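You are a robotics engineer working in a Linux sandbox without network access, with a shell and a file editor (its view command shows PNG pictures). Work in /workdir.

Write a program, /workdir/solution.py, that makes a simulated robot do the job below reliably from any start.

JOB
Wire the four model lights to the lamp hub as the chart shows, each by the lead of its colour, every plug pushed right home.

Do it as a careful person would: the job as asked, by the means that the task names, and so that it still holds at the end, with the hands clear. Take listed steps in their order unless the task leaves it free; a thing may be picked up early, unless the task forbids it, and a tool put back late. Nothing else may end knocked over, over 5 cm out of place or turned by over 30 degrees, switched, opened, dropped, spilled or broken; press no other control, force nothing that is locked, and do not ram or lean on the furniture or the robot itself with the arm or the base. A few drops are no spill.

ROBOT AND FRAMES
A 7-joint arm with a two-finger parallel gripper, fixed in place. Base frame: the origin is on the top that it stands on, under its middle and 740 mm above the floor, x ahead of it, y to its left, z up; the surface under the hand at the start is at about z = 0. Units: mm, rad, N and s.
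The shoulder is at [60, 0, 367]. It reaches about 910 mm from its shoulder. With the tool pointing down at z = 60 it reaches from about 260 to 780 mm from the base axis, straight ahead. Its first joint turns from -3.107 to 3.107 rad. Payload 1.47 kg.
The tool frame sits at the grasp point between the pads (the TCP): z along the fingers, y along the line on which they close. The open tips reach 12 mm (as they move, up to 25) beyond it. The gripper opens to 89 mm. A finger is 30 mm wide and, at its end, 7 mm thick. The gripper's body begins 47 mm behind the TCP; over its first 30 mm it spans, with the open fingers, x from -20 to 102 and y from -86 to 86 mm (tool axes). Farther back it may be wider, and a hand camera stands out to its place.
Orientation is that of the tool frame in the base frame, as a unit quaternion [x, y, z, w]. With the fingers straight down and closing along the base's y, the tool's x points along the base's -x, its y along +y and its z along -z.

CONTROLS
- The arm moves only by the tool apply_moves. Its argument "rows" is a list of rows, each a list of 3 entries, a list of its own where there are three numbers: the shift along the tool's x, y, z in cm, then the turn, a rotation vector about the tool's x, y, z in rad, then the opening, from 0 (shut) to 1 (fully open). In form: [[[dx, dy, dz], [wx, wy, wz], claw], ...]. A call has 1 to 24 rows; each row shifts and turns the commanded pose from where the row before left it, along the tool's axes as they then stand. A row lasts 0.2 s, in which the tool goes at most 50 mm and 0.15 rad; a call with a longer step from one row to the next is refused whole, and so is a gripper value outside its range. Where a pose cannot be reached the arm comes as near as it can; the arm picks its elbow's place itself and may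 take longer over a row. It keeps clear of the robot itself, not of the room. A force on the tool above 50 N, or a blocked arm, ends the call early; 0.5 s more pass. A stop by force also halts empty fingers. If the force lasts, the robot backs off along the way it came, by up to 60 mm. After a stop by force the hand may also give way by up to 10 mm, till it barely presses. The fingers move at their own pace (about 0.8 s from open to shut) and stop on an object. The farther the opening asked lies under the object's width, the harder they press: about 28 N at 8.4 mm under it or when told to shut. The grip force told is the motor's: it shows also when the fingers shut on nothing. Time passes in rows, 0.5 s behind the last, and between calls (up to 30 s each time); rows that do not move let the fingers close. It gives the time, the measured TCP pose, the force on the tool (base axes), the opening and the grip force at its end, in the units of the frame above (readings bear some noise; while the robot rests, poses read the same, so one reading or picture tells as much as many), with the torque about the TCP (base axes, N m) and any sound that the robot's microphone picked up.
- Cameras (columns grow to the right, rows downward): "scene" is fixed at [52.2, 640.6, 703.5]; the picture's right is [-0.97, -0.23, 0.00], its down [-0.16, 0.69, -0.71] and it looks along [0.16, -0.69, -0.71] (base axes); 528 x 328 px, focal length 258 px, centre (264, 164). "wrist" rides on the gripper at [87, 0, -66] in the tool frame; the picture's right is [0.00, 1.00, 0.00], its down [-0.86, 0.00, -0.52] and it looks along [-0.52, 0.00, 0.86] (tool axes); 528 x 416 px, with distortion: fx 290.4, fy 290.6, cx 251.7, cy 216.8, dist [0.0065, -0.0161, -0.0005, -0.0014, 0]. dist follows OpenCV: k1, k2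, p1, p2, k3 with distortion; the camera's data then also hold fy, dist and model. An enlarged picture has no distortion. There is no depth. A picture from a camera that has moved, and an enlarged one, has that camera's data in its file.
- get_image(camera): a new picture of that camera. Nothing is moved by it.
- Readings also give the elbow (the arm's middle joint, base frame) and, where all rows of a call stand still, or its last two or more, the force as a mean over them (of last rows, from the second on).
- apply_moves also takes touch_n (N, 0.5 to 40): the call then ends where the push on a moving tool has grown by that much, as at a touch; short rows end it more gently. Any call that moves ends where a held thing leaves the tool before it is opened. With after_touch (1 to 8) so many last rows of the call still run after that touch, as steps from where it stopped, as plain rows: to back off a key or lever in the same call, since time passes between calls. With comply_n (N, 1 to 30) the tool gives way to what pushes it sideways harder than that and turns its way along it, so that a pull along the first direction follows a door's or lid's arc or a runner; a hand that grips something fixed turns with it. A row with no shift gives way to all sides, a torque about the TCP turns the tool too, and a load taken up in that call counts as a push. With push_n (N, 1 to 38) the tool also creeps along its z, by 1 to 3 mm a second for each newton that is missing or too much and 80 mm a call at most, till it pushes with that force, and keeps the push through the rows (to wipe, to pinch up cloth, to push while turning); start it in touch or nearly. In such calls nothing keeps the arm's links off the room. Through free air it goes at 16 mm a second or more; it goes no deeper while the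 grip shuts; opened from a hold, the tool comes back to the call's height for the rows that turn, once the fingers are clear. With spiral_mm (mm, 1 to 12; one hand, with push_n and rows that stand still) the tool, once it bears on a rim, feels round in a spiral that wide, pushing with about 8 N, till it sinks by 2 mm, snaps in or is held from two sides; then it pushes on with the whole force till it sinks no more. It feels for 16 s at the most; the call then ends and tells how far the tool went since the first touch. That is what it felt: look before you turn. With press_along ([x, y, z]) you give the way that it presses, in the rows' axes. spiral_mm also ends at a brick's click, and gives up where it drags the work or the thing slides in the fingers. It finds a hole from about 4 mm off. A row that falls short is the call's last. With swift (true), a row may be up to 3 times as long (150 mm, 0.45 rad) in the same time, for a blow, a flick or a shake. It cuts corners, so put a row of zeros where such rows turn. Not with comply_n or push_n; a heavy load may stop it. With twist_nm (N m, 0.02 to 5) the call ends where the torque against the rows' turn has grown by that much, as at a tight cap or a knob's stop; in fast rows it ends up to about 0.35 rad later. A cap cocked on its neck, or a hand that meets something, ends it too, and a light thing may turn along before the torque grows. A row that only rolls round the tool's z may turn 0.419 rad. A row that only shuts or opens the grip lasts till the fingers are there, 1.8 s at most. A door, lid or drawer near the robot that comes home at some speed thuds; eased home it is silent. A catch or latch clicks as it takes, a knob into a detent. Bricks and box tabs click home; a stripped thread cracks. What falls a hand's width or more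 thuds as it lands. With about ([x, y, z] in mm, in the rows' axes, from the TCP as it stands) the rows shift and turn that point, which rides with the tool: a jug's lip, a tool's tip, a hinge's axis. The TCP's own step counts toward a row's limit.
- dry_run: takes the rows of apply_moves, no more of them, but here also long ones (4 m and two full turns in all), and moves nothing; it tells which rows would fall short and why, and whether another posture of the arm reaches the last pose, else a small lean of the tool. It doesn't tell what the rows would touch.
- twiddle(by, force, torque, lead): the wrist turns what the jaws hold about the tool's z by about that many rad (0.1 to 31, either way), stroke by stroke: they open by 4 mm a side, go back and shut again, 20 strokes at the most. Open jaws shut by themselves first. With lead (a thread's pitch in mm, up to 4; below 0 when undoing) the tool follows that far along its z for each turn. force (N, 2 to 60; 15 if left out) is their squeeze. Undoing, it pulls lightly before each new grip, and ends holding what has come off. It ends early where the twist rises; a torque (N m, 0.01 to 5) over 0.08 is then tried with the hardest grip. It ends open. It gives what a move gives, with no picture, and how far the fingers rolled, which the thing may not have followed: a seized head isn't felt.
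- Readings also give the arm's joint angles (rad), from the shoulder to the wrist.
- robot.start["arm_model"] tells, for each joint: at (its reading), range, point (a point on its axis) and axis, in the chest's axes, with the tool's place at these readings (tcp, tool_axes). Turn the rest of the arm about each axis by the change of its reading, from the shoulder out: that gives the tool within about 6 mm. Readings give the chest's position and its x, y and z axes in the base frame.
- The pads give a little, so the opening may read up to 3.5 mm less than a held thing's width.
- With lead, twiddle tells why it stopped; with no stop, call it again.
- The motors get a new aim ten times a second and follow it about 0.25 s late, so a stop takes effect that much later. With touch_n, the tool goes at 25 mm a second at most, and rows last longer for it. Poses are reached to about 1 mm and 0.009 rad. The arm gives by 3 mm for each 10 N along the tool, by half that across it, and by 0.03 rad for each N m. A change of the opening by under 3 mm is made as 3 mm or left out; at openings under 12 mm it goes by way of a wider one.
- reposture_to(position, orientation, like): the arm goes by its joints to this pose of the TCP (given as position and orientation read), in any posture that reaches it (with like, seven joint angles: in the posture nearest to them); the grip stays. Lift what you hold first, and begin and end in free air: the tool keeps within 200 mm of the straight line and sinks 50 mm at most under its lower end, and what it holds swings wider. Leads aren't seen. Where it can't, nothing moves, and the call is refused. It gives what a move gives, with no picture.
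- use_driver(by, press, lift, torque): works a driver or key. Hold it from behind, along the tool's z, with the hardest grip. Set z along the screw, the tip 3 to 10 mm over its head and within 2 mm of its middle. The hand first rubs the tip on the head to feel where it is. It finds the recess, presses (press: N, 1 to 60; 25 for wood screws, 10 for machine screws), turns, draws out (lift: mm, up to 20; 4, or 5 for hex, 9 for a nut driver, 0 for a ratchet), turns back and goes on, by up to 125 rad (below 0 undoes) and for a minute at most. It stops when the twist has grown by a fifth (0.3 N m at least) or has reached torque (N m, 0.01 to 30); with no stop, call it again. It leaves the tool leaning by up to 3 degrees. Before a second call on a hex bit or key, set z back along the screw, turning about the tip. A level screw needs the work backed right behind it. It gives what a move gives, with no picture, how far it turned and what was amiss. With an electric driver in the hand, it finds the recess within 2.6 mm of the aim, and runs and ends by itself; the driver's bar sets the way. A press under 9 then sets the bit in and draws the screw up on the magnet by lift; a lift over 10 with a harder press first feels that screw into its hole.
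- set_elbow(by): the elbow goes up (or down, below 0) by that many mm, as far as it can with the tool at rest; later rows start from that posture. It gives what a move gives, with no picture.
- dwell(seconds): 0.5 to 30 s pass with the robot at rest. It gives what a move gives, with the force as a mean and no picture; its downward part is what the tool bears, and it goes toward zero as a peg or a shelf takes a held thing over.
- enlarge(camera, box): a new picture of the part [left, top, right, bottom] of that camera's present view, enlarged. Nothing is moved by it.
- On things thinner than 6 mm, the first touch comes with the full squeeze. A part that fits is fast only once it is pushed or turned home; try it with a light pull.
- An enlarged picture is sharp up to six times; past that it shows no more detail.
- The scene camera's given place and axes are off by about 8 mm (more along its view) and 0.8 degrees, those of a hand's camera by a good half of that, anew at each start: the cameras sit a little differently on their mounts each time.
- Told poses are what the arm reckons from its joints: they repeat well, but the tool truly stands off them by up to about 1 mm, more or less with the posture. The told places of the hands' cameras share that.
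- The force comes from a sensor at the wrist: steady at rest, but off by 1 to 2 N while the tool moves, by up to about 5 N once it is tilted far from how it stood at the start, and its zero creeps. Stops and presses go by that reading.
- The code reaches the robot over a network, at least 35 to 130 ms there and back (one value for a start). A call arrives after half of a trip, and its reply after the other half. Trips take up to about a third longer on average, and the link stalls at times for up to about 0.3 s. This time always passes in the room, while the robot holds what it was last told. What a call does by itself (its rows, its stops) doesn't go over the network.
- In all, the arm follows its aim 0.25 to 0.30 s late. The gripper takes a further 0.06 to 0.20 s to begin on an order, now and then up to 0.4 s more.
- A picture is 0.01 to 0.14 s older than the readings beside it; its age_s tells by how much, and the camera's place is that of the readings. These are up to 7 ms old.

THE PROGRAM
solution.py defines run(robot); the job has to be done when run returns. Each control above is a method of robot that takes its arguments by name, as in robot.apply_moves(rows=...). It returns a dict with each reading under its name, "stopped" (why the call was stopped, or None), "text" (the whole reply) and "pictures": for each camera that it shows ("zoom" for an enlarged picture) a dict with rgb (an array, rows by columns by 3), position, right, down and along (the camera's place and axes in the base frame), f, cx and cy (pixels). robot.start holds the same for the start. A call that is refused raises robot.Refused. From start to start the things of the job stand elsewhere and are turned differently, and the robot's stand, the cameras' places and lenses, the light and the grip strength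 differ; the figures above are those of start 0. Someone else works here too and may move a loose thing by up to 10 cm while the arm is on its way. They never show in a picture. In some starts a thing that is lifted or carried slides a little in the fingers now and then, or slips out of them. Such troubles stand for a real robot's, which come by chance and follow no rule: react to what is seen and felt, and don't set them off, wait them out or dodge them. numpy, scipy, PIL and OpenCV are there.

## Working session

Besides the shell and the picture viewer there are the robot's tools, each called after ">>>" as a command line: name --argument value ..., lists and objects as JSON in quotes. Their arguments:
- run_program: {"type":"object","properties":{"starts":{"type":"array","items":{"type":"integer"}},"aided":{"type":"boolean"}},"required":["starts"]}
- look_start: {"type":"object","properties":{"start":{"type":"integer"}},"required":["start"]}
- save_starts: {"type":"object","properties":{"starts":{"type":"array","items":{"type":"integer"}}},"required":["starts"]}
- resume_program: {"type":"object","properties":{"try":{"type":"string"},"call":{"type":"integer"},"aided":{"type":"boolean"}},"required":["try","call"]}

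Start 0 reads:
time: 0.0
position: [448.1, -115.9, 319.2]
orientation: [-0.001, 1.0, 0.0, -0.001]
ft_force: [0.0, 0.0, 0.0]
moment: [0.0, 0.0, 0.0]
gripper_width: 88.8
grasp_force: 0.0
joint angles: [-1.834, -0.929, 1.197, 2.211, 0.848, 1.447, 2.159]
elbow: [164.9, 203.1, 558.0]
chest position: [0.0, 0.2, 367.0]
chest axes: [[1.0, -0.0002, 0.0], [0.0002, 1.0, 0.0], [0.0, 0.0, 1.0]]
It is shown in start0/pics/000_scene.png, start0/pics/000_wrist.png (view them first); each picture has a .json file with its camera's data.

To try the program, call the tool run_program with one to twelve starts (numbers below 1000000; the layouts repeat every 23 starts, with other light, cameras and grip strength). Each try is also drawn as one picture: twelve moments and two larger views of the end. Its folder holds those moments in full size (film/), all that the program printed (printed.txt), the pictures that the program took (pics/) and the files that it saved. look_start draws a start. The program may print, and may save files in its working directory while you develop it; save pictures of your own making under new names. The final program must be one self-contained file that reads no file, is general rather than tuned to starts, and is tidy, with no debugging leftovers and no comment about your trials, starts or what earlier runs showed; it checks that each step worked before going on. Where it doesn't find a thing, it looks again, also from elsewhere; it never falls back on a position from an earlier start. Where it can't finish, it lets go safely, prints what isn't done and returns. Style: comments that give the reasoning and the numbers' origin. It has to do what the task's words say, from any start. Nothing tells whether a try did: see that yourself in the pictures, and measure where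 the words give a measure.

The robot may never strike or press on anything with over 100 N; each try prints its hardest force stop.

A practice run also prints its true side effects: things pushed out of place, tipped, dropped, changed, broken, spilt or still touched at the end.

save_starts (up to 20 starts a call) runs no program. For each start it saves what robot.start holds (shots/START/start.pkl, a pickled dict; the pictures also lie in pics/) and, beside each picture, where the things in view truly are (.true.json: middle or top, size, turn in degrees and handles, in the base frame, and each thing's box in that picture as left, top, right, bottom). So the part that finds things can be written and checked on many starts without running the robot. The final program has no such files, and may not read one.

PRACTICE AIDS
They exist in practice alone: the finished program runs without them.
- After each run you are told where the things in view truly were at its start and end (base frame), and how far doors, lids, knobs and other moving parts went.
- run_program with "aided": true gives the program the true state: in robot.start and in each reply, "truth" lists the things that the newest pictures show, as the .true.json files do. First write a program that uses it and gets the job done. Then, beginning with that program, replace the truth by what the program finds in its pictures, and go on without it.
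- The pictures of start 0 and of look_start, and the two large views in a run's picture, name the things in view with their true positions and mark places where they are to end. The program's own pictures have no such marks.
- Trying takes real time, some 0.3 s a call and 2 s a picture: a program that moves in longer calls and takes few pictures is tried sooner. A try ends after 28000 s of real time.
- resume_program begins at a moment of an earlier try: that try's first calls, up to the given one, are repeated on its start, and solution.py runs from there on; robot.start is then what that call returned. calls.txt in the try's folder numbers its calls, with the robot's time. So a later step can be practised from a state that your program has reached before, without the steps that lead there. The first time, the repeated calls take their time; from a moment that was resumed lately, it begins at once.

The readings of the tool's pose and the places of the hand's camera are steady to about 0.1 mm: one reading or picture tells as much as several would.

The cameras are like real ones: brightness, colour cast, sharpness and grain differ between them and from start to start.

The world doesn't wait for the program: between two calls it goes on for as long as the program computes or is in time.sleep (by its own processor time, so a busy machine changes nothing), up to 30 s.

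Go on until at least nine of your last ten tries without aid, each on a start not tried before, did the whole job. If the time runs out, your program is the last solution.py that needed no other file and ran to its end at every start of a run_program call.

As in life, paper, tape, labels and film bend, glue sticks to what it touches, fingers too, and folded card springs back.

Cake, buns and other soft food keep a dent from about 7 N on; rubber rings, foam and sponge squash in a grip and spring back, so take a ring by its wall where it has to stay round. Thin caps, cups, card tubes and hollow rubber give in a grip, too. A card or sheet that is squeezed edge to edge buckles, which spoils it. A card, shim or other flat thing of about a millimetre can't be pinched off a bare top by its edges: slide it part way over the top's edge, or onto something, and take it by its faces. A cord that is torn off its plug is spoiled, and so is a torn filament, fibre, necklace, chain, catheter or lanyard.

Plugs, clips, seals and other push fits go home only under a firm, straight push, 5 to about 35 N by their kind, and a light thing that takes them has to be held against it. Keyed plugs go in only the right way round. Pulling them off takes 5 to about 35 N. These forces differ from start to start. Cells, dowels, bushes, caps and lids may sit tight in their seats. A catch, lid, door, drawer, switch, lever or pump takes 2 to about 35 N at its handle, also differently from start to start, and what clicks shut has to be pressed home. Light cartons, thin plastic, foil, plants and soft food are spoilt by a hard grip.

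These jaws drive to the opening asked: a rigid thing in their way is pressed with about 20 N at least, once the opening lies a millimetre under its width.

```bash
cd /workdir; ls -laR . | head -50; cat start0/pics/*.json; nproc; python3 -c "import cv2, numpy, scipy; print(cv2.__version__, numpy.__version__, scipy.__version__)"; python3 --version
```

```text
.:
total 16
drwxr-xr-x  4 agent agent 4096 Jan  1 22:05 .
drwxr-xr-x 22 root  root  4096 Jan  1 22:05 ..
drwxr-xr-x  2 agent agent 4096 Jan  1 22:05 pics
drwxr-xr-x  3 agent agent 4096 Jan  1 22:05 start0

./pics:
total 8
drwxr-xr-x 2 agent agent 4096 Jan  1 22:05 .
drwxr-xr-x 4 agent agent 4096 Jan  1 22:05 ..

./start0:
total 12
drwxr-xr-x 3 agent agent 4096 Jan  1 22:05 .
drwxr-xr-x 4 agent agent 4096 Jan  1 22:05 ..
drwxr-xr-x 2 agent agent 4096 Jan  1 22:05 pics

./start0/pics:
total 600
drwxr-xr-x 2 agent agent   4096 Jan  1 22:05 .
drwxr-xr-x 3 agent agent   4096 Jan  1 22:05 ..
-rw-r--r-- 1 agent agent    194 Jan  1  1970 000_scene.json
-rw-r--r-- 1 agent agent 245101 Jan  1  1970 000_scene.png
-rw-r--r-- 1 agent agent    273 Jan  1  1970 000_wrist.json
-rw-r--r-- 1 agent agent 349228 Jan  1  1970 000_wrist.png
{"position": [52.2, 640.6, 703.5], "right": [-0.973, -0.2309, 0.0], "down": [-0.1636, 0.6896, -0.7055], "along": [0.1629, -0.6864, -0.7088], "f": 257.7, "cx": 264.0, "cy": 164.0, "age_s": 0.094}{"position": [361.9, -116.0, 385.2], "right": [-0.0022, 1.0, -0.001], "down": [0.8567, 0.0023, 0.5157], "along": [0.5157, 0.0004, -0.8567], "f": 290.4, "cx": 251.7, "cy": 216.8, "fy": 290.6, "dist": [0.0065, -0.0161, -0.0005, -0.0014, 0], "model": "radial", "age_s": 0.124}2
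4.12.0 2.3.5 1.16.1
Python 3.13.15
```

View /workdir/start0/pics/000_scene.png

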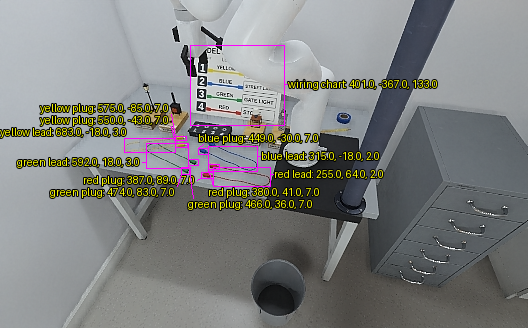

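View /workdir/start0/pics/000_wrist.png

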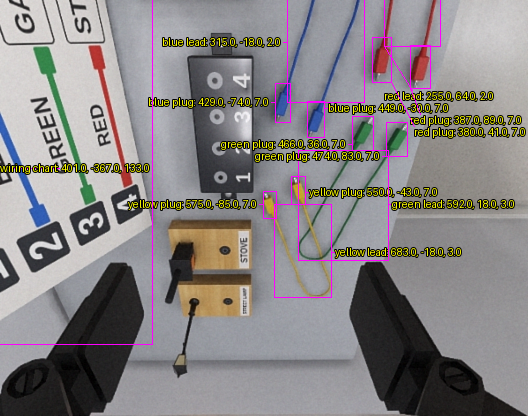

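>>> save_starts --starts '[0,1,2,3,4,5,6,7,8,9,10,11]'

```text
shots/0: start.pkl, pics/000_scene.true.json, pics/000_wrist.true.json
shots/1: start.pkl, pics/000_scene.true.json, pics/000_wrist.true.json
shots/2: start.pkl, pics/000_scene.true.json, pics/000_wrist.true.json
shots/3: start.pkl, pics/000_scene.true.json, pics/000_wrist.true.json
shots/4: start.pkl, pics/000_scene.true.json, pics/000_wrist.true.json
shots/5: start.pkl, pics/000_scene.true.json, pics/000_wrist.true.json
shots/6: start.pkl, pics/000_scene.true.json, pics/000_wrist.true.json
shots/7: start.pkl, pics/000_scene.true.json, pics/000_wrist.true.json
shots/8: start.pkl, pics/000_scene.true.json, pics/000_wrist.true.json
shots/9: start.pkl, pics/000_scene.true.json, pics/000_wrist.true.json
shots/10: start.pkl, pics/000_scene.true.json, pics/000_wrist.true.json
shots/11: start.pkl, pics/000_scene.true.json, pics/000_wrist.true.json
```

>>> look_start --start 1

```text
time: 0.0
position: [363.2, 125.9, 306.9]
orientation: [0.002, 1.0, 0.001, 0.001]
ft_force: [0.0, 0.0, 0.0]
moment: [0.0, 0.0, 0.0]
gripper_width: 88.8
grasp_force: 0.1
joint angles: [0.976, -0.545, -0.525, 2.538, -0.295, 1.101, -2.489]
elbow: [19.1, -108.0, 641.0]
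chest position: [0.1, 0.1, 367.1]
chest axes: [[1.0, -0.0002, 0.0], [0.0002, 1.0, 0.0], [0.0, 0.0, 1.0]]
pictures: runs/002_start1/pics/000_scene.png, runs/002_start1/pics/000_wrist.png
```

```bash
cd /workdir; ls -R shots/0; cat shots/0/pics/*.true.json; echo; python3 -c "
import pickle
d=pickle.load(open('shots/0/start.pkl','rb'))
for k,v in d.items():
    if k=='pictures':
        for c,p in v.items(): print(c,{a:(b.shape if a=='rgb' else b) for a,b in p.items()})
    else: print(k,repr(v))
"
```

```text
shots/0:
pics
start.pkl

shots/0/pics:
000_scene.json
000_scene.png
000_scene.true.json
000_wrist.json
000_wrist.png
000_wrist.true.json
{"time_s": 0.0, "things": [{"name": "blue lead", "centre": [315.0, -18.0, 2.0], "corners": [[428.0, -24.0, 7.0], [236.0, 23.0, 2.0], [226.0, -14.0, 2.0], [408.0, -68.0, 7.0]], "top_z": 7.0, "box": [208, 146, 257, 171]}, {"name": "blue plug", "centre": [449.0, -30.0, 7.0], "size": [13.0, 13.0, 46.0], "yaw": 145.0, "tilt": 90, "foot_top_z": [0.0, 13.0], "box": [198, 148, 208, 154]}, {"name": "blue plug", "centre": [429.0, -74.0, 7.0], "size": [13.0, 13.0, 46.0], "yaw": 67.0, "tilt": 90, "foot_top_z": [0.0, 13.0]}, {"name": "red lead", "centre": [255.0, 64.0, 2.0], "corners": [[359.0, 40.0, 7.0], [366.0, 89.0, 7.0], [165.0, 81.0, 2.0], [164.0, 45.0, 2.0]], "top_z": 7.0, "box": [213, 167, 270, 186]}, {"name": "red plug", "centre": [387.0, 89.0, 7.0], "size": [13.0, 13.0, 46.0], "yaw": 8.0, "tilt": 90, "foot_top_z": [0.0, 13.0], "box": [201, 172, 213, 178]}, {"name": "red plug", "centre": [380.0, 41.0, 7.0], "size": [13.0, 13.0, 46.0], "yaw": -99.0, "tilt": 90, "foot_top_z": [0.0, 13.0], "box": [208, 164, 219, 169]}, {"name": "yellow lead", "centre": [683.0, -18.0, 3.0], "corners": [[775.0, 1.0, 2.0], [761.0, 31.0, 2.0], [570.0, -35.0,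 7.0], [594.0, -78.0, 7.0]], "top_z": 7.0, "box": [124, 138, 175, 152]}, {"name": "yellow plug", "centre": [550.0, -43.0, 7.0], "size": [13.0, 13.0, 46.0], "yaw": -162.0, "tilt": 90, "foot_top_z": [0.0, 13.0], "box": [175, 143, 187, 147]}, {"name": "yellow plug", "centre": [575.0, -85.0, 7.0], "size": [13.0, 13.0, 46.0], "yaw": 48.0, "tilt": 90, "foot_top_z": [0.0, 13.0], "box": [175, 136, 186, 140]}, {"name": "green lead", "centre": [592.0, 18.0, 3.0], "corners": [[680.0, 8.0, 5.0], [494.0, 76.0, 7.0], [486.0, 29.0, 7.0], [668.0, -30.0, 3.0]], "top_z": 7.0, "box": [146, 143, 188, 168]}, {"name": "green plug", "centre": [474.0, 83.0, 7.0], "size": [13.0, 13.0, 46.0], "yaw": -115.0, "tilt": 90, "foot_top_z": [0.0, 13.0], "box": [181, 167, 190, 174]}, {"name": "green plug", "centre": [466.0, 36.0, 7.0], "size": [13.0, 13.0, 46.0], "yaw": -71.0, "tilt": 90, "foot_top_z": [0.0, 13.0], "box": [188, 159, 198, 165]}, {"name": "wiring chart", "centre": [401.0, -367.0, 133.0], "size": [420.0, 193.0, 265.0], "yaw": -180.0, "tilt": 0, "foot_top_z": [0.0, 265.0], "box": [190, 45, 284, 125]}]}{"time_s": 0.0, "things": [{"name": "blue lead", "centre": [315.0, -18.0, 2.0], "corners": [[428.0, -24.0, 7.0], [236.0, 23.0, 2.0], [226.0, -14.0, 2.0], [408.0, -68.0, 7.0]], "top_z": 7.0, "box": [287, -12, 364, 102]}, {"name": "blue plug", "centre": [449.0, -30.0, 7.0], "size": [13.0, 13.0, 46.0], "yaw": 145.0, "tilt": 90, "foot_top_z": [0.0, 13.0], "box": [307, 101, 324, 137]}, {"name": "blue plug", "centre": [429.0, -74.0, 7.0], "size": [13.0, 13.0, 46.0], "yaw": 67.0, "tilt": 90, "foot_top_z": [0.0, 13.0], "box": [275, 83, 290, 122]}, {"name": "red lead", "centre": [255.0, 64.0, 2.0], "corners": [[359.0, 40.0, 7.0], [366.0, 89.0, 7.0], [165.0, 81.0, 2.0], [164.0, 45.0, 2.0]], "top_z": 7.0,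 "box": [384, -11, 440, 46]}, {"name": "red plug", "centre": [387.0, 89.0, 7.0], "size": [13.0, 13.0, 46.0], "yaw": 8.0, "tilt": 90, "foot_top_z": [0.0, 13.0], "box": [410, 45, 430, 88]}, {"name": "red plug", "centre": [380.0, 41.0, 7.0], "size": [13.0, 13.0, 46.0], "yaw": -99.0, "tilt": 90, "foot_top_z": [0.0, 13.0], "box": [372, 37, 391, 82]}, {"name": "yellow lead", "centre": [683.0, -18.0, 3.0], "corners": [[775.0, 1.0, 2.0], [761.0, 31.0, 2.0], [570.0, -35.0, 7.0], [594.0, -78.0, 7.0]], "top_z": 7.0, "box": [274, 204, 331, 297]}, {"name": "yellow plug", "centre": [550.0, -43.0, 7.0], "size": [13.0, 13.0, 46.0], "yaw": -162.0, "tilt": 90, "foot_top_z": [0.0, 13.0], "box": [291, 176, 305, 204]}, {"name": "yellow plug", "centre": [575.0, -85.0, 7.0], "size": [13.0, 13.0, 46.0], "yaw": 48.0, "tilt": 90, "foot_top_z": [0.0, 13.0], "box": [263, 191, 276, 218]}, {"name": "green lead", "centre": [592.0, 18.0, 3.0], "corners": [[680.0, 8.0, 5.0], [494.0, 76.0, 7.0], [486.0, 29.0, 7.0], [668.0, -30.0, 3.0]], "top_z": 7.0, "box": [298, 150, 388, 260]}, {"name": "green plug", "centre": [474.0, 83.0, 7.0], "size": [13.0, 13.0, 46.0], "yaw": -115.0, "tilt": 90, "foot_top_z": [0.0, 13.0], "box": [386, 122, 407, 156]}, {"name": "green plug", "centre": [466.0, 36.0, 7.0], "size": [13.0, 13.0, 46.0], "yaw": -71.0, "tilt": 90, "foot_top_z": [0.0, 13.0], "box": [352, 116, 373, 150]}, {"name": "wiring chart", "centre": [401.0, -367.0, 133.0], "size": [420.0, 193.0, 265.0], "yaw": -180.0, "tilt": 0, "foot_top_z": [0.0, 265.0], "box": [-34, -12, 152, 344]}]}
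stopped None
text 'time: 0.0\nposition: [448.1, -115.9, 319.2]\norientation: [-0.001, 1.0, 0.0, -0.001]\nft_force: [0.0, 0.0, 0.0]\nmoment: [0.0, 0.0, 0.0]\ngripper_width: 88.8\ngrasp_force: 0.0\njoint angles: [-1.834, -0.929, 1.197, 2.211, 0.848, 1.447, 2.159]\nelbow: [164.9, 203.1, 558.0]\nchest position: [0.0, 0.2, 367.0]\nchest axes: [[1.0, -0.0002, 0.0], [0.0002, 1.0, 0.0], [0.0, 0.0, 1.0]]'
time 0.0
position [448.1, -115.9, 319.2]
orientation [-0.001, 1.0, 0.0, -0.001]
ft_force [0.0, 0.0, 0.0]
moment [0.0, 0.0, 0.0]
gripper_width 88.8
grasp_force 0.0
joint angles [-1.834, -0.929, 1.197, 2.211, 0.848, 1.447, 2.159]
elbow [164.9, 203.1, 558.0]
chest position [0.0, 0.2, 367.0]
chest axes [[1.0, -0.0002, 0.0], [0.0002, 1.0, 0.0], [0.0, 0.0, 1.0]]
scene {'position': array([ 52.2, 640.6, 703.5]), 'right': array([-0.973 , -0.2309,  0.    ]), 'down': array([-0.1636,  0.6896, -0.7055]), 'along': array([ 0.1629, -0.6864, -0.7088]), 'f': 257.7, 'cx': 264.0, 'cy': 164.0, 'age_s': 0.094, 'rgb': (328, 528, 3)}
wrist {'position': array([ 361.9, -116. ,  385.2]), 'right': array([-0.0022,  1.    , -0.001 ]), 'down': array([0.8567, 0.0023, 0.5157]), 'along': array([ 5.157e-01,  4.000e-04, -8.567e-01]), 'f': 290.4, 'cx': 251.7, 'cy': 216.8, 'fy': 290.6, 'dist': array([ 0.0065, -0.0161, -0.0005, -0.0014,  0.    ]), 'model': 'radial', 'age_s': 0.124, 'rgb': (416, 528, 3)}
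arm_model {'at': [-1.83382, -0.92834, 1.19817, 2.21063, 0.8491, 1.44705, 2.15915], 'range': [[-3.05433, 3.05433], [-2.02458, 2.05949], [-3.05433, 3.05433], [-0.05236, 3.15905], [-3.05433, 3.05433], [-1.65806, 3.10669], [-3.05433, 3.05433]], 'point': [[60.0, 0.0, 0.0], [60.0, 0.0, 0.0], [121.0, 226.5, 175.6], [165.2, 202.8, 190.9], [406.1, -52.6, 199.2], [406.1, -52.6, 199.2], [448.3, -115.8, 102.2]], 'axis': [[0.0, 0.0, 1.0], [0.9656, -0.2599, 0.0], [0.2081, 0.7731, 0.5991], [0.4966, 0.4442, -0.7457], [0.5517, -0.8248, -0.1239], [0.8311, 0.5561, -0.0012], [-0.0012, -0.0004, -1.0]], 'slides': [False, False, False, False, False, False, False], 'tcp': [448.1, -115.9, -47.6], 'tool_axes': [[-1.0, -0.0013, 0.0012], [-0.0013, 1.0, -0.0004], [-0.0012, -0.0004, -1.0]]}
```

View /workdir/runs/002_start1/pics/000_wrist.png

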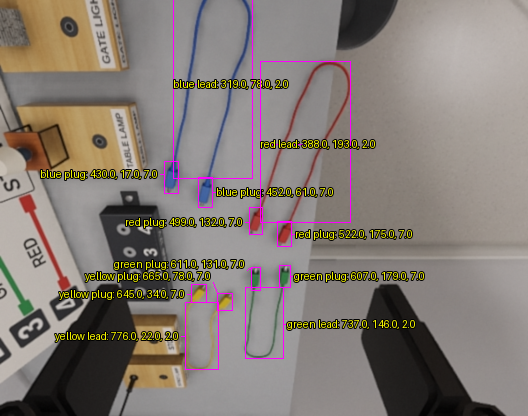

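>>> save_starts --starts '[12,13,14,15,16,17,18,19,20,21,22]'

```text
shots/12: start.pkl, pics/000_scene.true.json, pics/000_wrist.true.json
shots/13: start.pkl, pics/000_scene.true.json, pics/000_wrist.true.json
shots/14: start.pkl, pics/000_scene.true.json, pics/000_wrist.true.json
shots/15: start.pkl, pics/000_scene.true.json, pics/000_wrist.true.json
shots/16: start.pkl, pics/000_scene.true.json, pics/000_wrist.true.json
shots/17: start.pkl, pics/000_scene.true.json, pics/000_wrist.true.json
shots/18: start.pkl, pics/000_scene.true.json, pics/000_wrist.true.json
shots/19: start.pkl, pics/000_scene.true.json, pics/000_wrist.true.json
shots/20: start.pkl, pics/000_scene.true.json, pics/000_wrist.true.json
shots/21: start.pkl, pics/000_scene.true.json, pics/000_wrist.true.json
shots/22: start.pkl, pics/000_scene.true.json, pics/000_wrist.true.json
```

```bash
cd /workdir; mkdir -p v; cat > mont.py <<'E'
import cv2, numpy as np, sys
def mont(ims, cols, out):
    h=max(i.shape[0] for i in ims); w=max(i.shape[1] for i in ims)
    rows=(len(ims)+cols-1)//cols
    M=np.zeros((rows*h,cols*w,3),np.uint8)
    for k,i in enumerate(ims):
        M[(k//cols)*h:(k//cols)*h+i.shape[0],(k%cols)*w:(k%cols)*w+i.shape[1]]=i
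    cv2.imwrite(out,M)
if __name__=='__main__':
    out=sys.argv[1]; cols=int(sys.argv[2])
    ims=[]
    for f in sys.argv[3:]:
        i=cv2.imread(f); cv2.putText(i,f[-30:],(3,12),0,0.4,(255,0,255),1); ims.append(i)
    mont(ims,cols,out)
E
python3 mont.py v/w1.png 4 $(for i in $(seq 0 11); do echo shots/$i/pics/000_wrist.png; done)
python3 mont.py v/w2.png 4 $(for i in $(seq 12 22); do echo shots/$i/pics/000_wrist.png; done)
python3 mont.py v/s1.png 4 $(for i in $(seq 0 22); do echo shots/$i/pics/000_scene.png; done)
python3 - <<'E'
import json,pickle,numpy as np
for i in range(23):
    d=pickle.load(open(f'shots/{i}/start.pkl','rb'))
    t=json.load(open(f'shots/{i}/pics/000_scene.true.json'))['things']
    t2=json.load(open(f'shots/{i}/pics/000_wrist.true.json'))['things']
    print(i,d['position'],d['pictures']['scene']['position'],[ (x['centre'],x['yaw']) for x in t+t2 if 'chart' in x['name']][:1], set(x['name'] for x in t+t2 if 'plug' not in x['name'] and 'lead' not in x['name'] and 'chart' not in x['name']))
    print('    ',[(x['name'][0],x['centre'][:2]) for x in t if 'plug' in x['name']])
E
```

```text
0 [448.1, -115.9, 319.2] [ 52.2 640.6 703.5] [([401.0, -367.0, 133.0], -180.0)] set()
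     [('b', [449.0, -30.0]), ('b', [429.0, -74.0]), ('r', [387.0, 89.0]), ('r', [380.0, 41.0]), ('y', [550.0, -43.0]), ('y', [575.0, -85.0]), ('g', [474.0, 83.0]), ('g', [466.0, 36.0])]
1 [363.2, 125.9, 306.9] [ 58.4 498.7 547.2] [] set()
     [('b', [452.0, 61.0]), ('b', [430.0, 17.0]), ('r', [522.0, 175.0]), ('r', [499.0, 132.0]), ('y', [665.0, 78.0]), ('y', [645.0, 34.0]), ('g', [607.0, 179.0]), ('g', [611.0, 131.0])]
2 [461.2, 269.7, 324.6] [ 53.  644.3 704.9] [] set()
     [('b', [537.0, 22.0]), ('b', [525.0, -25.0]), ('r', [485.0, 119.0]), ('r', [482.0, 71.0]), ('y', [604.0, 32.0]), ('y', [596.0, -16.0]), ('g', [613.0, 132.0]), ('g', [637.0, 89.0])]
3 [333.8, 269.3, 259.6] [221.5 644.  544.8] [([621.0, 171.0, 133.0], -135.0)] set()
     [('b', [338.0, 390.0]), ('b', [357.0, 345.0]), ('r', [254.0, 324.0]), ('r', [292.0, 293.0]), ('y', [397.0, 433.0]), ('y', [439.0, 408.0]), ('g', [388.0, 552.0]), ('g', [408.0, 508.0])]
4 [368.9, 335.4, 317.6] [399.7 640.3 549.4] [] set()
     [('b', [393.0, 33.0]), ('b', [401.0, -15.0]), ('r', [448.0, 116.0]), ('r', [462.0, 70.0]), ('y', [564.0, 10.0]), ('y', [573.0, -38.0]), ('g', [498.0, 23.0]), ('g', [485.0, -24.0])]
5 [323.9, 332.1, 298.9] [403.2 642.7 546.4] [] set()
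     [('b', [375.0, 6.0]), ('b', [345.0, -32.0]), ('r', [441.0, 62.0]), ('r', [461.0, 18.0]), ('y', [545.0, 11.0]), ('y', [552.0, -38.0]), ('g', [553.0, 109.0]), ('g', [575.0, 65.0])]
6 [364.0, -221.6, 329.8] [219.9 641.  547.7] [([432.0, -251.0, 133.0], -178.0)] set()
     [('b', [385.0, 78.0]), ('b', [402.0, 33.0]), ('r', [481.0, 177.0]), ('r', [488.0, 129.0]), ('y', [564.0, 71.0]), ('y', [578.0, 24.0]), ('g', [604.0, 184.0]), ('g', [604.0, 135.0])]
7 [406.8, 219.6, 343.2] [227.9 647.1 547. ] [] set()
     [('b', [443.0, 29.0]), ('b', [452.0, -19.0]), ('r', [391.0, 125.0]), ('r', [376.0, 78.0]), ('y', [568.0, 23.0]), ('y', [564.0, -26.0]), ('g', [618.0, 90.0]), ('g', [640.0, 46.0])]
8 [331.5, 366.7, 340.9] [ 53.1 642.8 546.4] [] set()
     [('b', [408.0, 34.0]), ('b', [394.0, -12.0]), ('r', [508.0, 119.0]), ('r', [484.0, 77.0]), ('y', [539.0, 20.0]), ('y', [573.0, -15.0]), ('g', [657.0, 61.0])]
9 [335.4, -210.8, 320.3] [ 56.6 493.7 708.2] [([577.0, -365.0, 133.0], 179.0)] set()
     [('b', [517.0, 19.0]), ('b', [496.0, -25.0]), ('r', [408.0, 77.0]), ('r', [420.0, 30.0]), ('y', [620.0, -23.0]), ('y', [629.0, -71.0]), ('g', [589.0, 76.0]), ('g', [590.0, 27.0])]
10 [352.0, 161.7, 343.1] [ 54.9 641.8 548.9] [] set()
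     [('b', [374.0, 28.0]), ('b', [383.0, -20.0]), ('r', [406.0, 115.0]), ('r', [378.0, 76.0]), ('y', [443.0, 41.0]), ('y', [468.0, -1.0]), ('g', [512.0, 118.0]), ('g', [508.0, 69.0])]
11 [336.6, 140.2, 290.7] [224.9 643.8 546.3] [] set()
     [('b', [377.0, 26.0]), ('b', [386.0, -22.0]), ('r', [497.0, 123.0]), ('r', [463.0, 89.0]), ('y', [499.0, 21.0]), ('y', [498.0, -27.0]), ('g', [627.0, 111.0]), ('g', [626.0, 62.0])]
12 [311.1, 285.1, 256.9] [219.6 643.4 545.1] [] set()
     [('b', [552.0, 92.0]), ('b', [543.0, 44.0]), ('r', [492.0, 181.0]), ('r', [481.0, 133.0]), ('y', [648.0, 88.0]), ('y', [652.0, 40.0]), ('g', [576.0, 184.0]), ('g', [565.0, 137.0])]
13 [457.6, -70.2, 290.6] [225.6 493.3 547.5] [([574.0, -311.0, 133.0], 178.0)] set()
     [('b', [489.0, 21.0]), ('b', [468.0, -23.0]), ('r', [482.0, 122.0]), ('r', [469.0, 75.0]), ('y', [654.0, 27.0]), ('y', [658.0, -22.0]), ('g', [571.0, 108.0]), ('g', [578.0, 60.0])]
14 [477.0, -41.6, 250.1] [403.4 497.3 703.7] [([510.0, -319.0, 133.0], 180.0)] set()
     [('b', [418.0, 24.0]), ('b', [413.0, -24.0]), ('r', [431.0, 112.0]), ('r', [417.0, 65.0]), ('y', [507.0, 37.0]), ('y', [521.0, -9.0]), ('g', [617.0, 116.0]), ('g', [645.0, 76.0])]
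15 [461.9, -10.2, 283.3] [406.3 643.4 548. ] [([460.0, -369.0, 133.0], 180.0)] set()
     [('b', [375.0, -28.0]), ('b', [346.0, -67.0]), ('r', [454.0, -6.0]), ('r', [459.0, -54.0]), ('y', [540.0, -33.0]), ('y', [553.0, -80.0]), ('g', [417.0, 80.0]), ('g', [449.0, 44.0])]
16 [130.3, 358.0, 270.3] [226.5 645.8 546.2] [] set()
     [('b', [314.0, 344.0]), ('b', [337.0, 301.0]), ('r', [284.0, 479.0]), ('r', [320.0, 446.0]), ('y', [439.0, 465.0]), ('y', [472.0, 428.0]), ('g', [334.0, 540.0]), ('g', [375.0, 514.0])]
17 [457.1, 240.3, 290.4] [ 56.2 494.9 546.5] [] set()
     [('b', [418.0, 32.0]), ('b', [405.0, -15.0]), ('r', [313.0, 124.0]), ('r', [289.0, 82.0]), ('y', [527.0, 13.0]), ('y', [537.0, -35.0]), ('g', [401.0, 124.0]), ('g', [418.0, 79.0])]
18 [486.5, 220.5, 292.7] [219.8 642.5 545.9] [] set()
     [('b', [429.0, 30.0]), ('b', [447.0, -16.0]), ('r', [354.0, 122.0]), ('r', [362.0, 74.0]), ('y', [556.0, 14.0]), ('y', [566.0, -33.0]), ('g', [584.0, 120.0]), ('g', [599.0, 74.0])]
19 [460.9, 42.4, 341.3] [ 56.1 646.9 705.3] [([595.0, 160.0, 133.0], -136.0)] set()
     [('b', [340.0, 378.0]), ('b', [365.0, 336.0]), ('r', [231.0, 427.0]), ('r', [263.0, 390.0]), ('y', [392.0, 436.0]), ('y', [428.0, 404.0]), ('g', [348.0, 537.0]), ('g', [388.0, 509.0])]
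20 [489.8, 214.0, 255.4] [ 55.9 648.4 704.8] [([605.0, 165.0, 133.0], -133.0)] set()
     [('b', [357.0, 407.0]), ('b', [390.0, 370.0]), ('r', [209.0, 368.0]), ('r', [231.0, 324.0]), ('y', [429.0, 467.0]), ('y', [462.0, 431.0]), ('g', [373.0, 539.0]), ('g', [401.0, 500.0])]
21 [462.3, 10.3, 314.1] [ 49.7 491.9 546.6] [([482.0, -257.0, 133.0], 179.0)] set()
     [('b', [371.0, 83.0]), ('b', [384.0, 36.0]), ('r', [524.0, 134.0]), ('r', [508.0, 88.0]), ('y', [622.0, 83.0]), ('y', [629.0, 35.0]), ('g', [587.0, 160.0]), ('g', [595.0, 112.0])]
22 [425.1, -183.1, 329.4] [222.5 640.5 549.8] [([553.0, -306.0, 133.0], -179.0)] set()
     [('b', [539.0, 13.0]), ('b', [529.0, -35.0]), ('r', [451.0, 103.0]), ('r', [426.0, 61.0]), ('y', [626.0, 27.0]), ('y', [628.0, -21.0]), ('g', [573.0, 137.0]), ('g', [588.0, 91.0])]
```

View /workdir/v/w1.png

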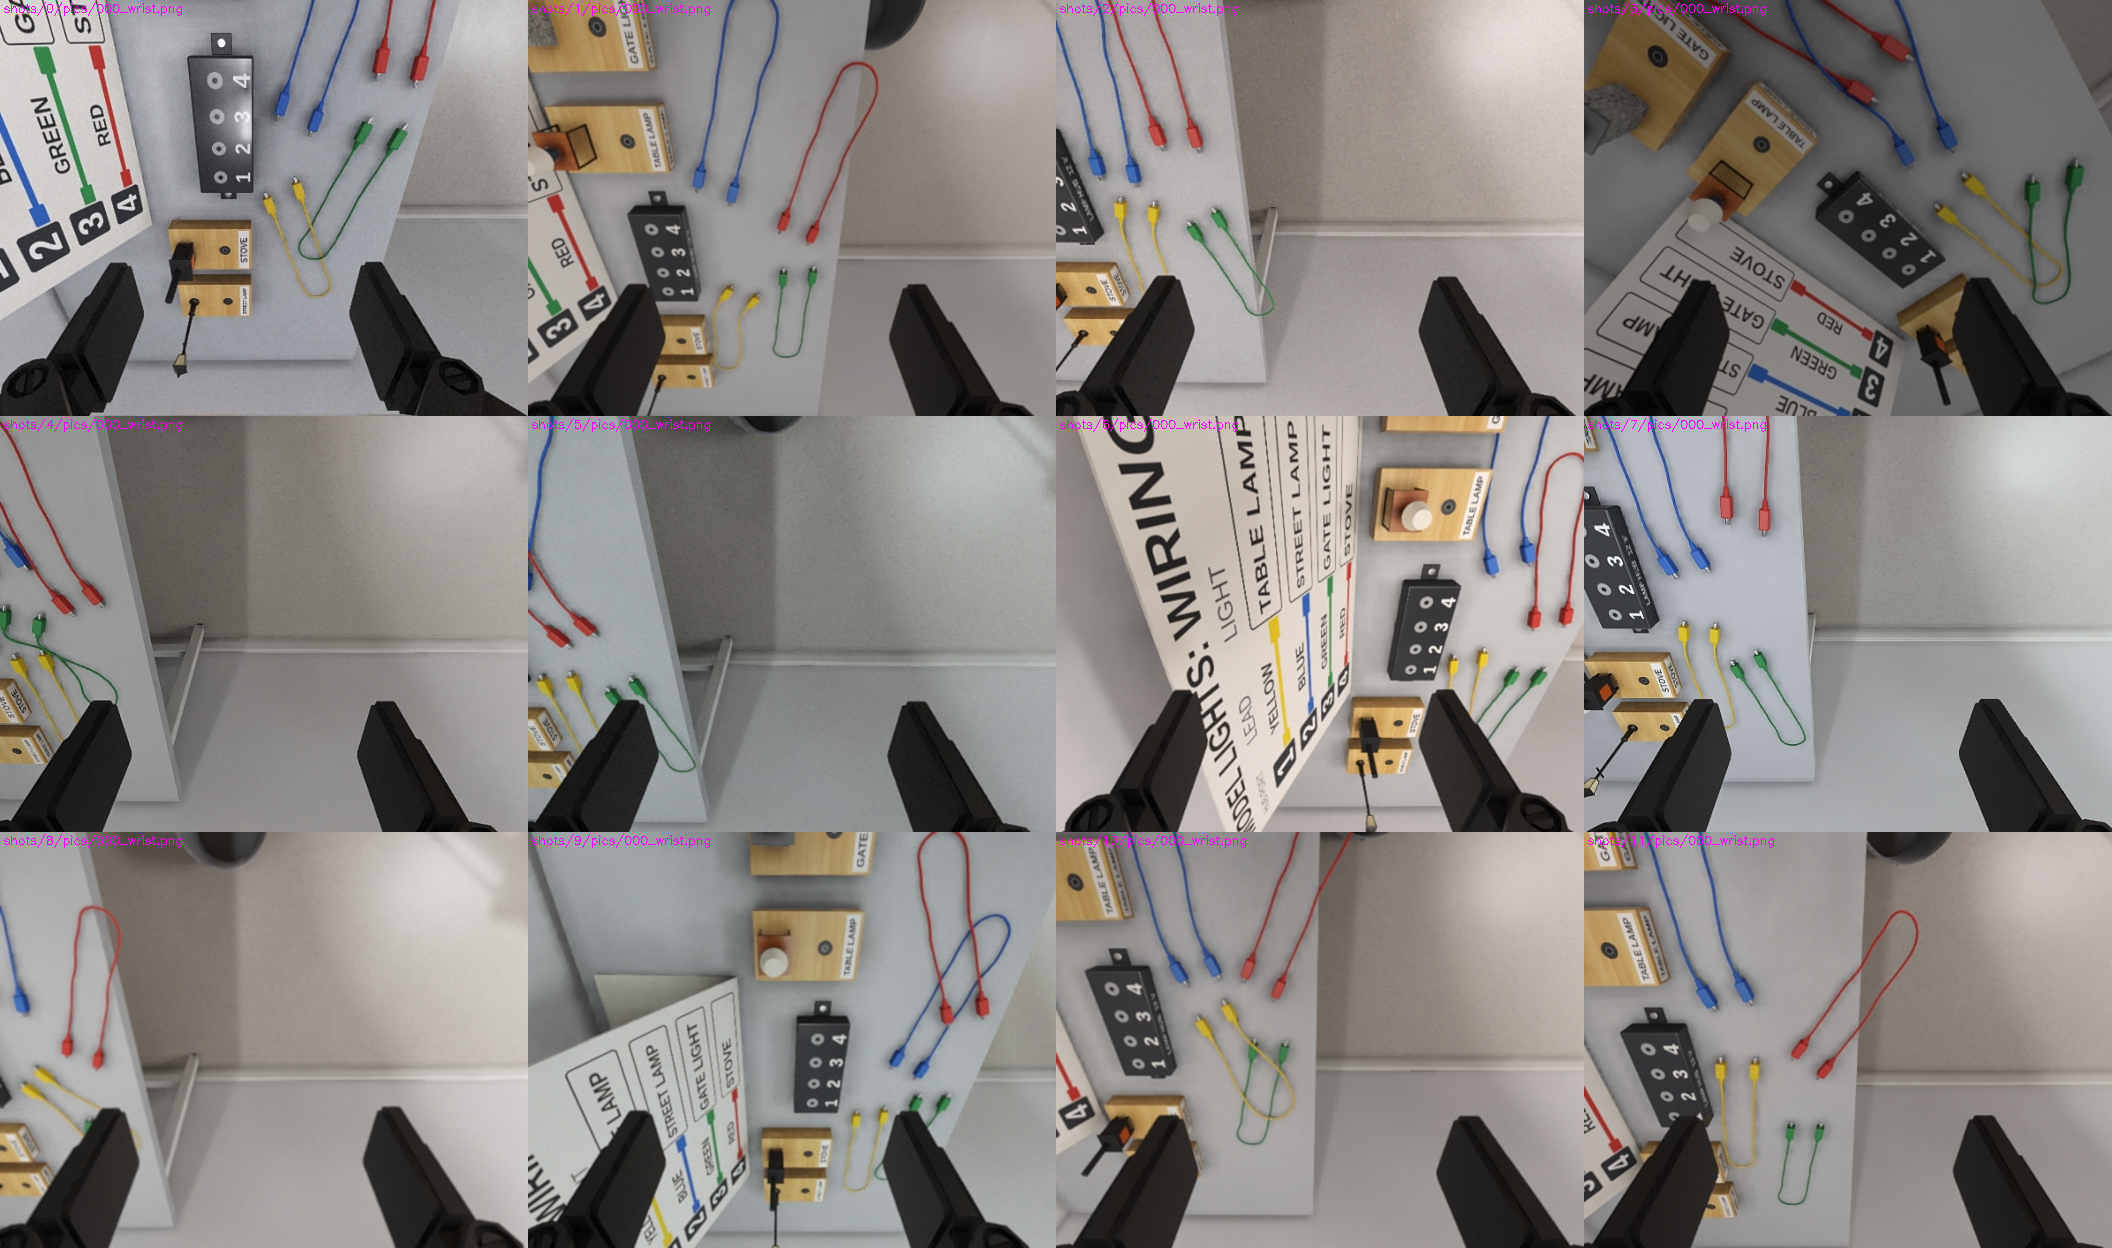

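View /workdir/v/s1.png

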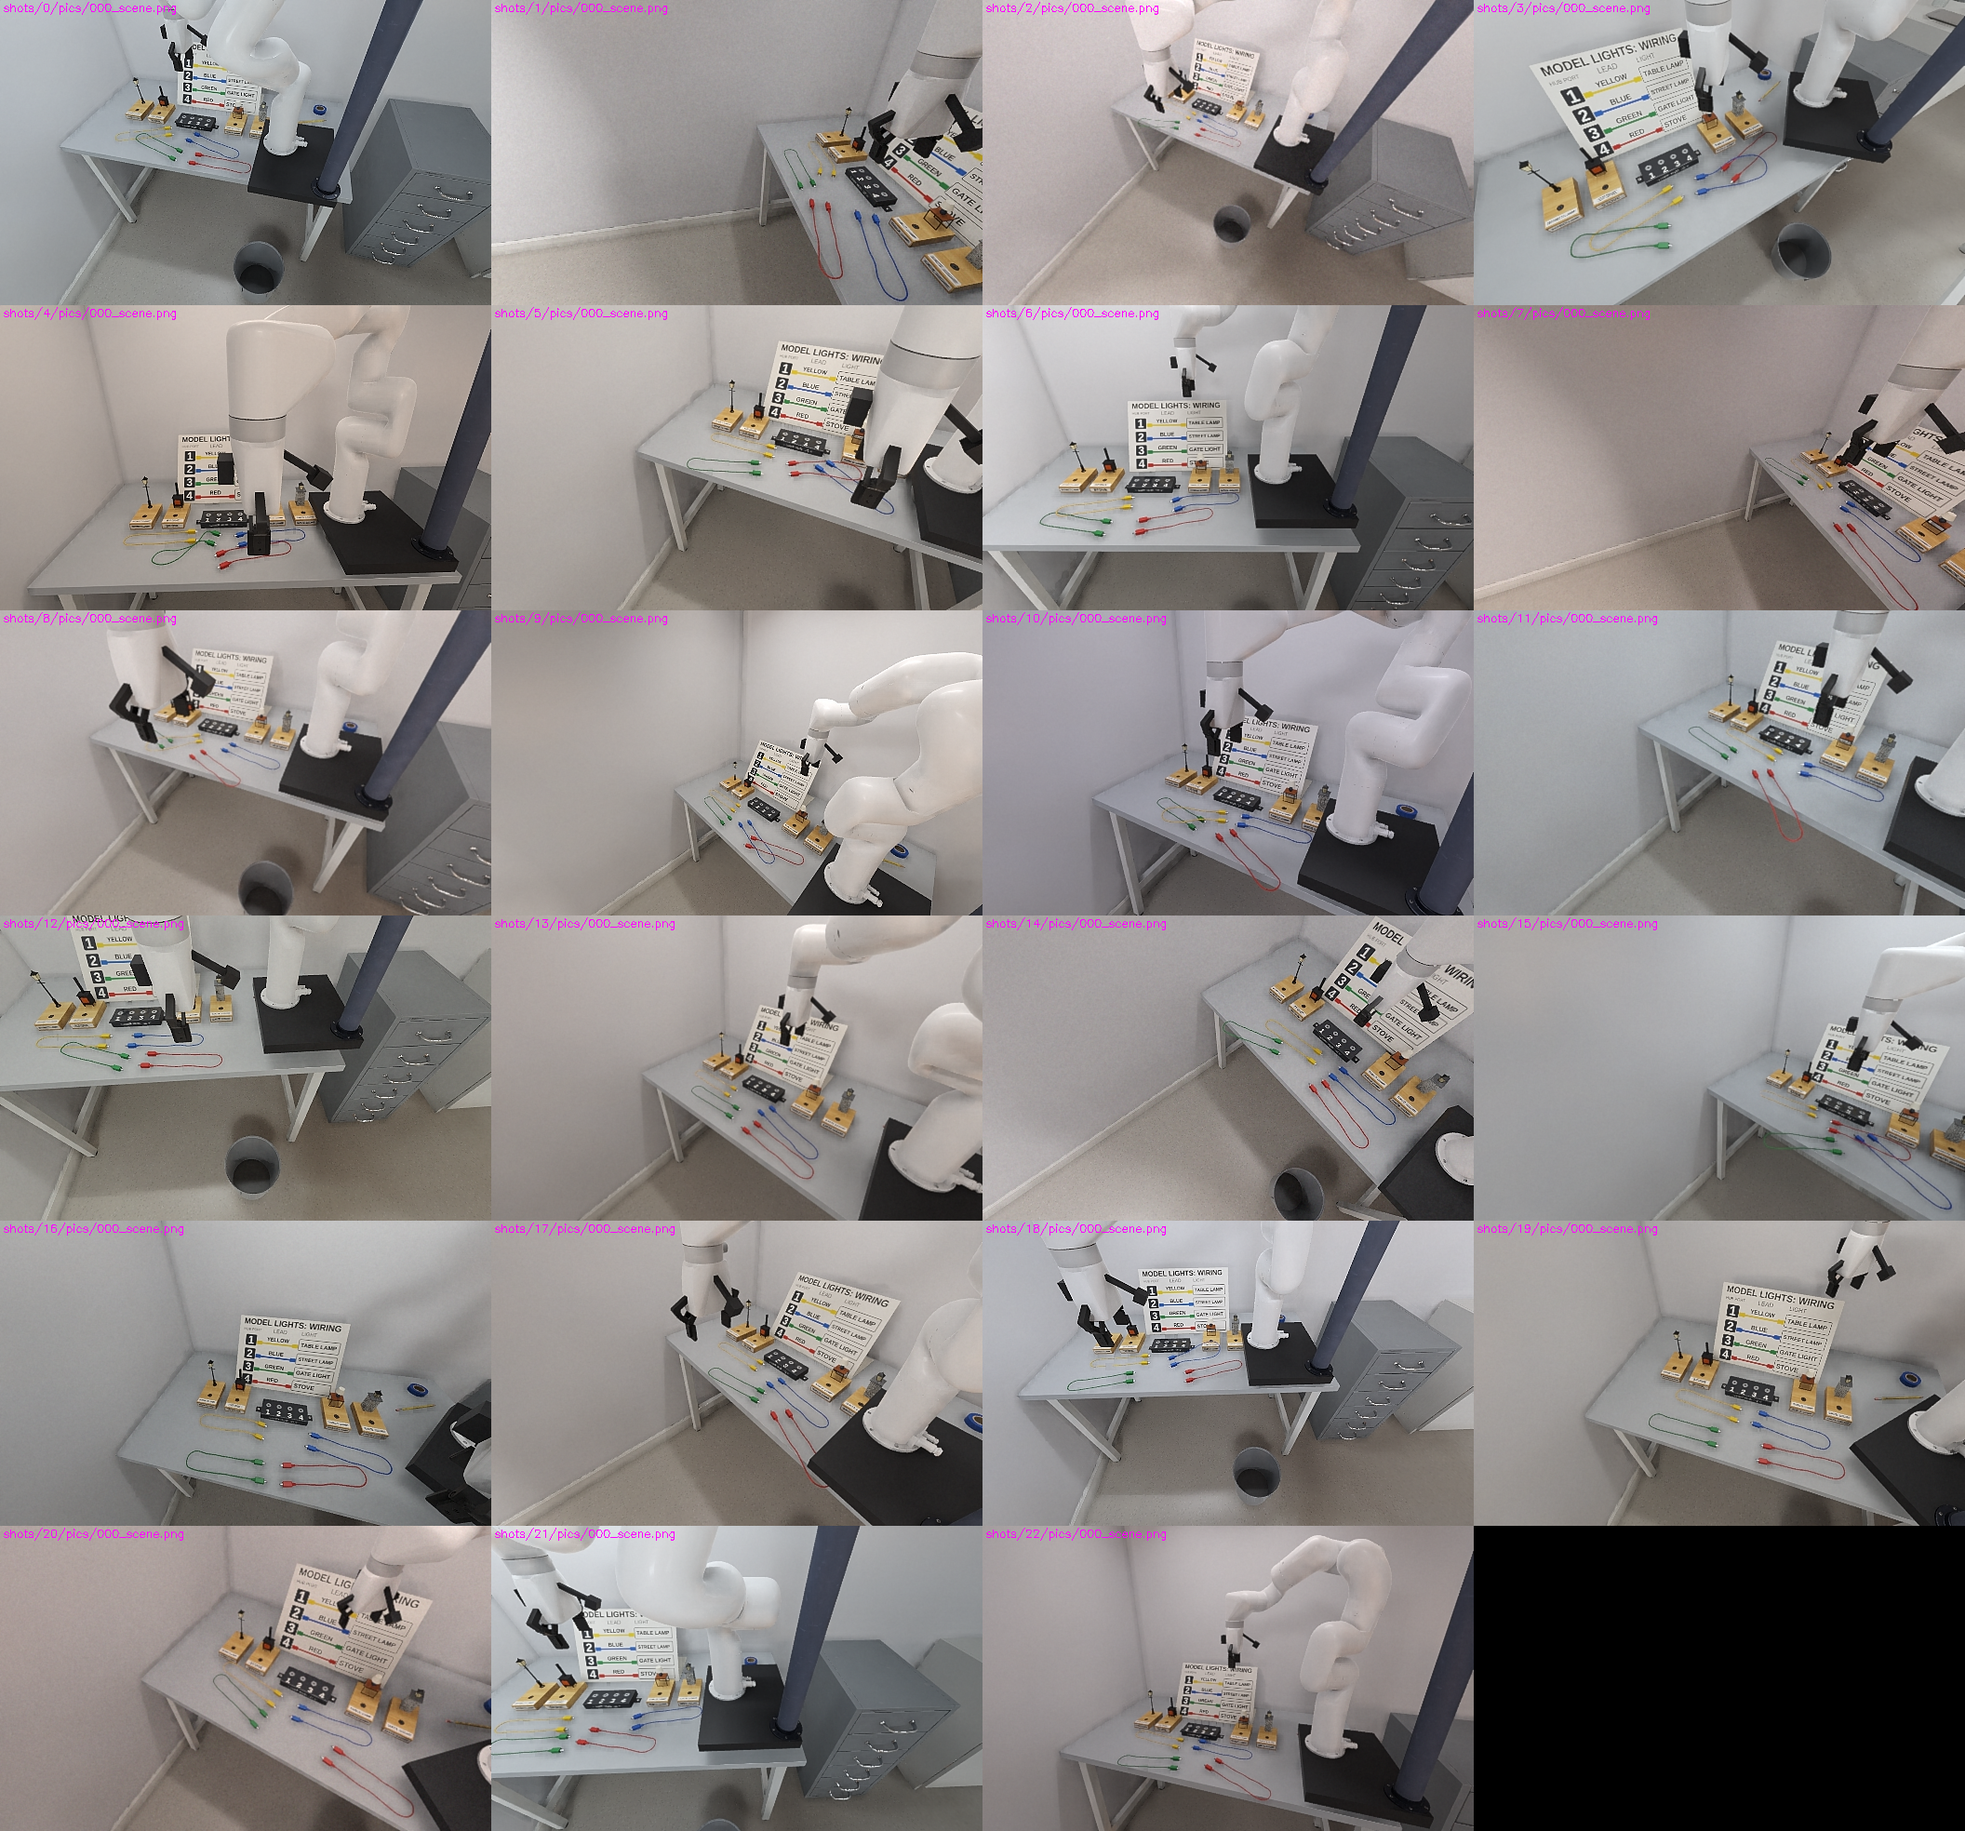

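```bash
cd /workdir; mkdir -p dev; cat > dev/base.py <<'E'
import numpy as np, cv2, pickle
from scipy.spatial.transform import Rotation as Rot
UP=np.array([0,0,1.])
def unit(v):
    v=np.asarray(v,float); return v/np.linalg.norm(v)
def frame(z,x):
    z=unit(z); x=np.asarray(x,float); x=unit(x-z*(x@z)); return np.column_stack([x,np.cross(z,x),z])
def cam_pose(eye,target,updir):
    """tool pose so that the camera is at eye, looks at target, picture-up ~ updir"""
    al=unit(np.asarray(target,float)-eye); dn=-np.asarray(updir,float); dn=unit(dn-al*(dn@al)); rt=np.cross(dn,al)
    C=np.column_stack([rt,dn,al]); Ct=np.column_stack([[0,1,0],unit([-.8567,0,-.5157]),unit([-.5157,0,.8567])])
    R=C@Ct.T
    return np.asarray(eye,float)-R@np.array([87,0,-66.]),R
class Arm:
    def __init__(s,robot):
        s.r=robot; s.take(robot.start); s.claw=min(1,robot.start['gripper_width']/88.8); s.log=[]
    def take(s,o):
        s.o=o; s.p=np.array(o['position'],float); s.R=Rot.from_quat(o['orientation']).as_matrix(); return o
    def rows(s,p,R,claw=None,step=45,turn=.14,p0=None,R0=None):
        p0=s.p if p0 is None else p0; R0=s.R if R0 is None else R0
        claw=s.claw if claw is None else claw
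        w=Rot.from_matrix(R0.T@R).as_rotvec(); d=np.asarray(p,float)-p0
        n=int(max(1,np.ceil(np.linalg.norm(d)/step),np.ceil(np.linalg.norm(w)/turn)))
        return [[list(map(float,(R0@Rot.from_rotvec(w*k/n).as_matrix()).T@d/n/10)),list(map(float,w/n)),float(claw)] for k in range(n)]
    def go(s,p,R=None,claw=None,step=45,turn=.14,**kw):
        R=s.R if R is None else R
        rows=s.rows(p,R,claw,step,turn)
        if claw is not None: s.claw=claw
        for k in range(0,len(rows),24):
            o=s.take(s.r.apply_moves(rows=rows[k:k+24],**kw))
            if o['stopped']: print('stopped',o['stopped']); break
        print('go',np.round(p,1),'err',np.round(s.p-p,1),'%.3f'%Rot.from_matrix(s.R.T@R).magnitude(),'F',o['ft_force'],'w',o['gripper_width'],'q',o['joint angles'],'t',o['time'],list(o.get('pictures',{})))
        return o
    def grip(s,claw):
        s.claw=claw; o=s.take(s.r.apply_moves(rows=[[[0,0,0],[0,0,0],float(claw)]])); print('grip',o['gripper_width'],o['grasp_force'],o['ft_force']); return o
    def pic(s,cam='wrist'):
        o=s.r.get_image(camera=cam); p=o['pictures'][cam]; s.log.append((cam,p,s.p.copy(),s.R.copy())); return p
    def zoom(s,box,cam='wrist'):
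        o=s.r.enlarge(camera=cam,box=[int(b) for b in box]); p=o['pictures']['zoom']; s.log.append(('zoom',p,s.p.copy(),s.R.copy())); return p
    def save(s,name='log.pkl'):
        pickle.dump(s.log,open(name,'wb'))
def project(pic,P):
    d=np.asarray(P,float)-pic['position']; z=d@pic['along']
    return np.stack([pic['cx']+pic['f']*(d@pic['right'])/z,pic['cy']+pic.get('fy',pic['f'])*(d@pic['down'])/z],-1)
E
cat > dev/e1.py <<'E'
def run(robot):
    a=Arm(robot)
    a.go([450,0,300])
    print(a.o['text'])
    p,R=cam_pose(np.array([480,20,400.]),[480,-90,0],[0,-1,0])
    print(robot.dry_run(rows=a.rows(p,R))['text'])
    p,R=cam_pose(np.array([480,-60,400.]),[480,-60,0],[0,1,0])
    print(robot.dry_run(rows=a.rows(p,R))['text'])
    a.go(p,R); a.pic(); a.pic('scene')
    z=a.zoom([132,104,396,312]); print({k:(v.shape if k=='rgb' else v) for k,v in z.items()})
    z=a.zoom([200,250,300,330]); print({k:(v.shape if k=='rgb' else v) for k,v in z.items()})
    z=a.zoom([0,0,528,416]); print({k:(v.shape if k=='rgb' else v) for k,v in z.items()})
    for x in (250,480,700):
        p,R=cam_pose(np.array([x,-60,220.]),[x,-150,20],[0,1,0])
        a.go(p,R); a.pic(); a.zoom([132,104,396,312])
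    p,R=cam_pose(np.array([480,0,180.]),[440,-50,0],[0,1,0])
    a.go(p,R); a.pic(); a.zoom([182,160,322,270])
    a.save()
E
cat dev/base.py dev/e1.py > solution.py
```

```text
(no output)
```

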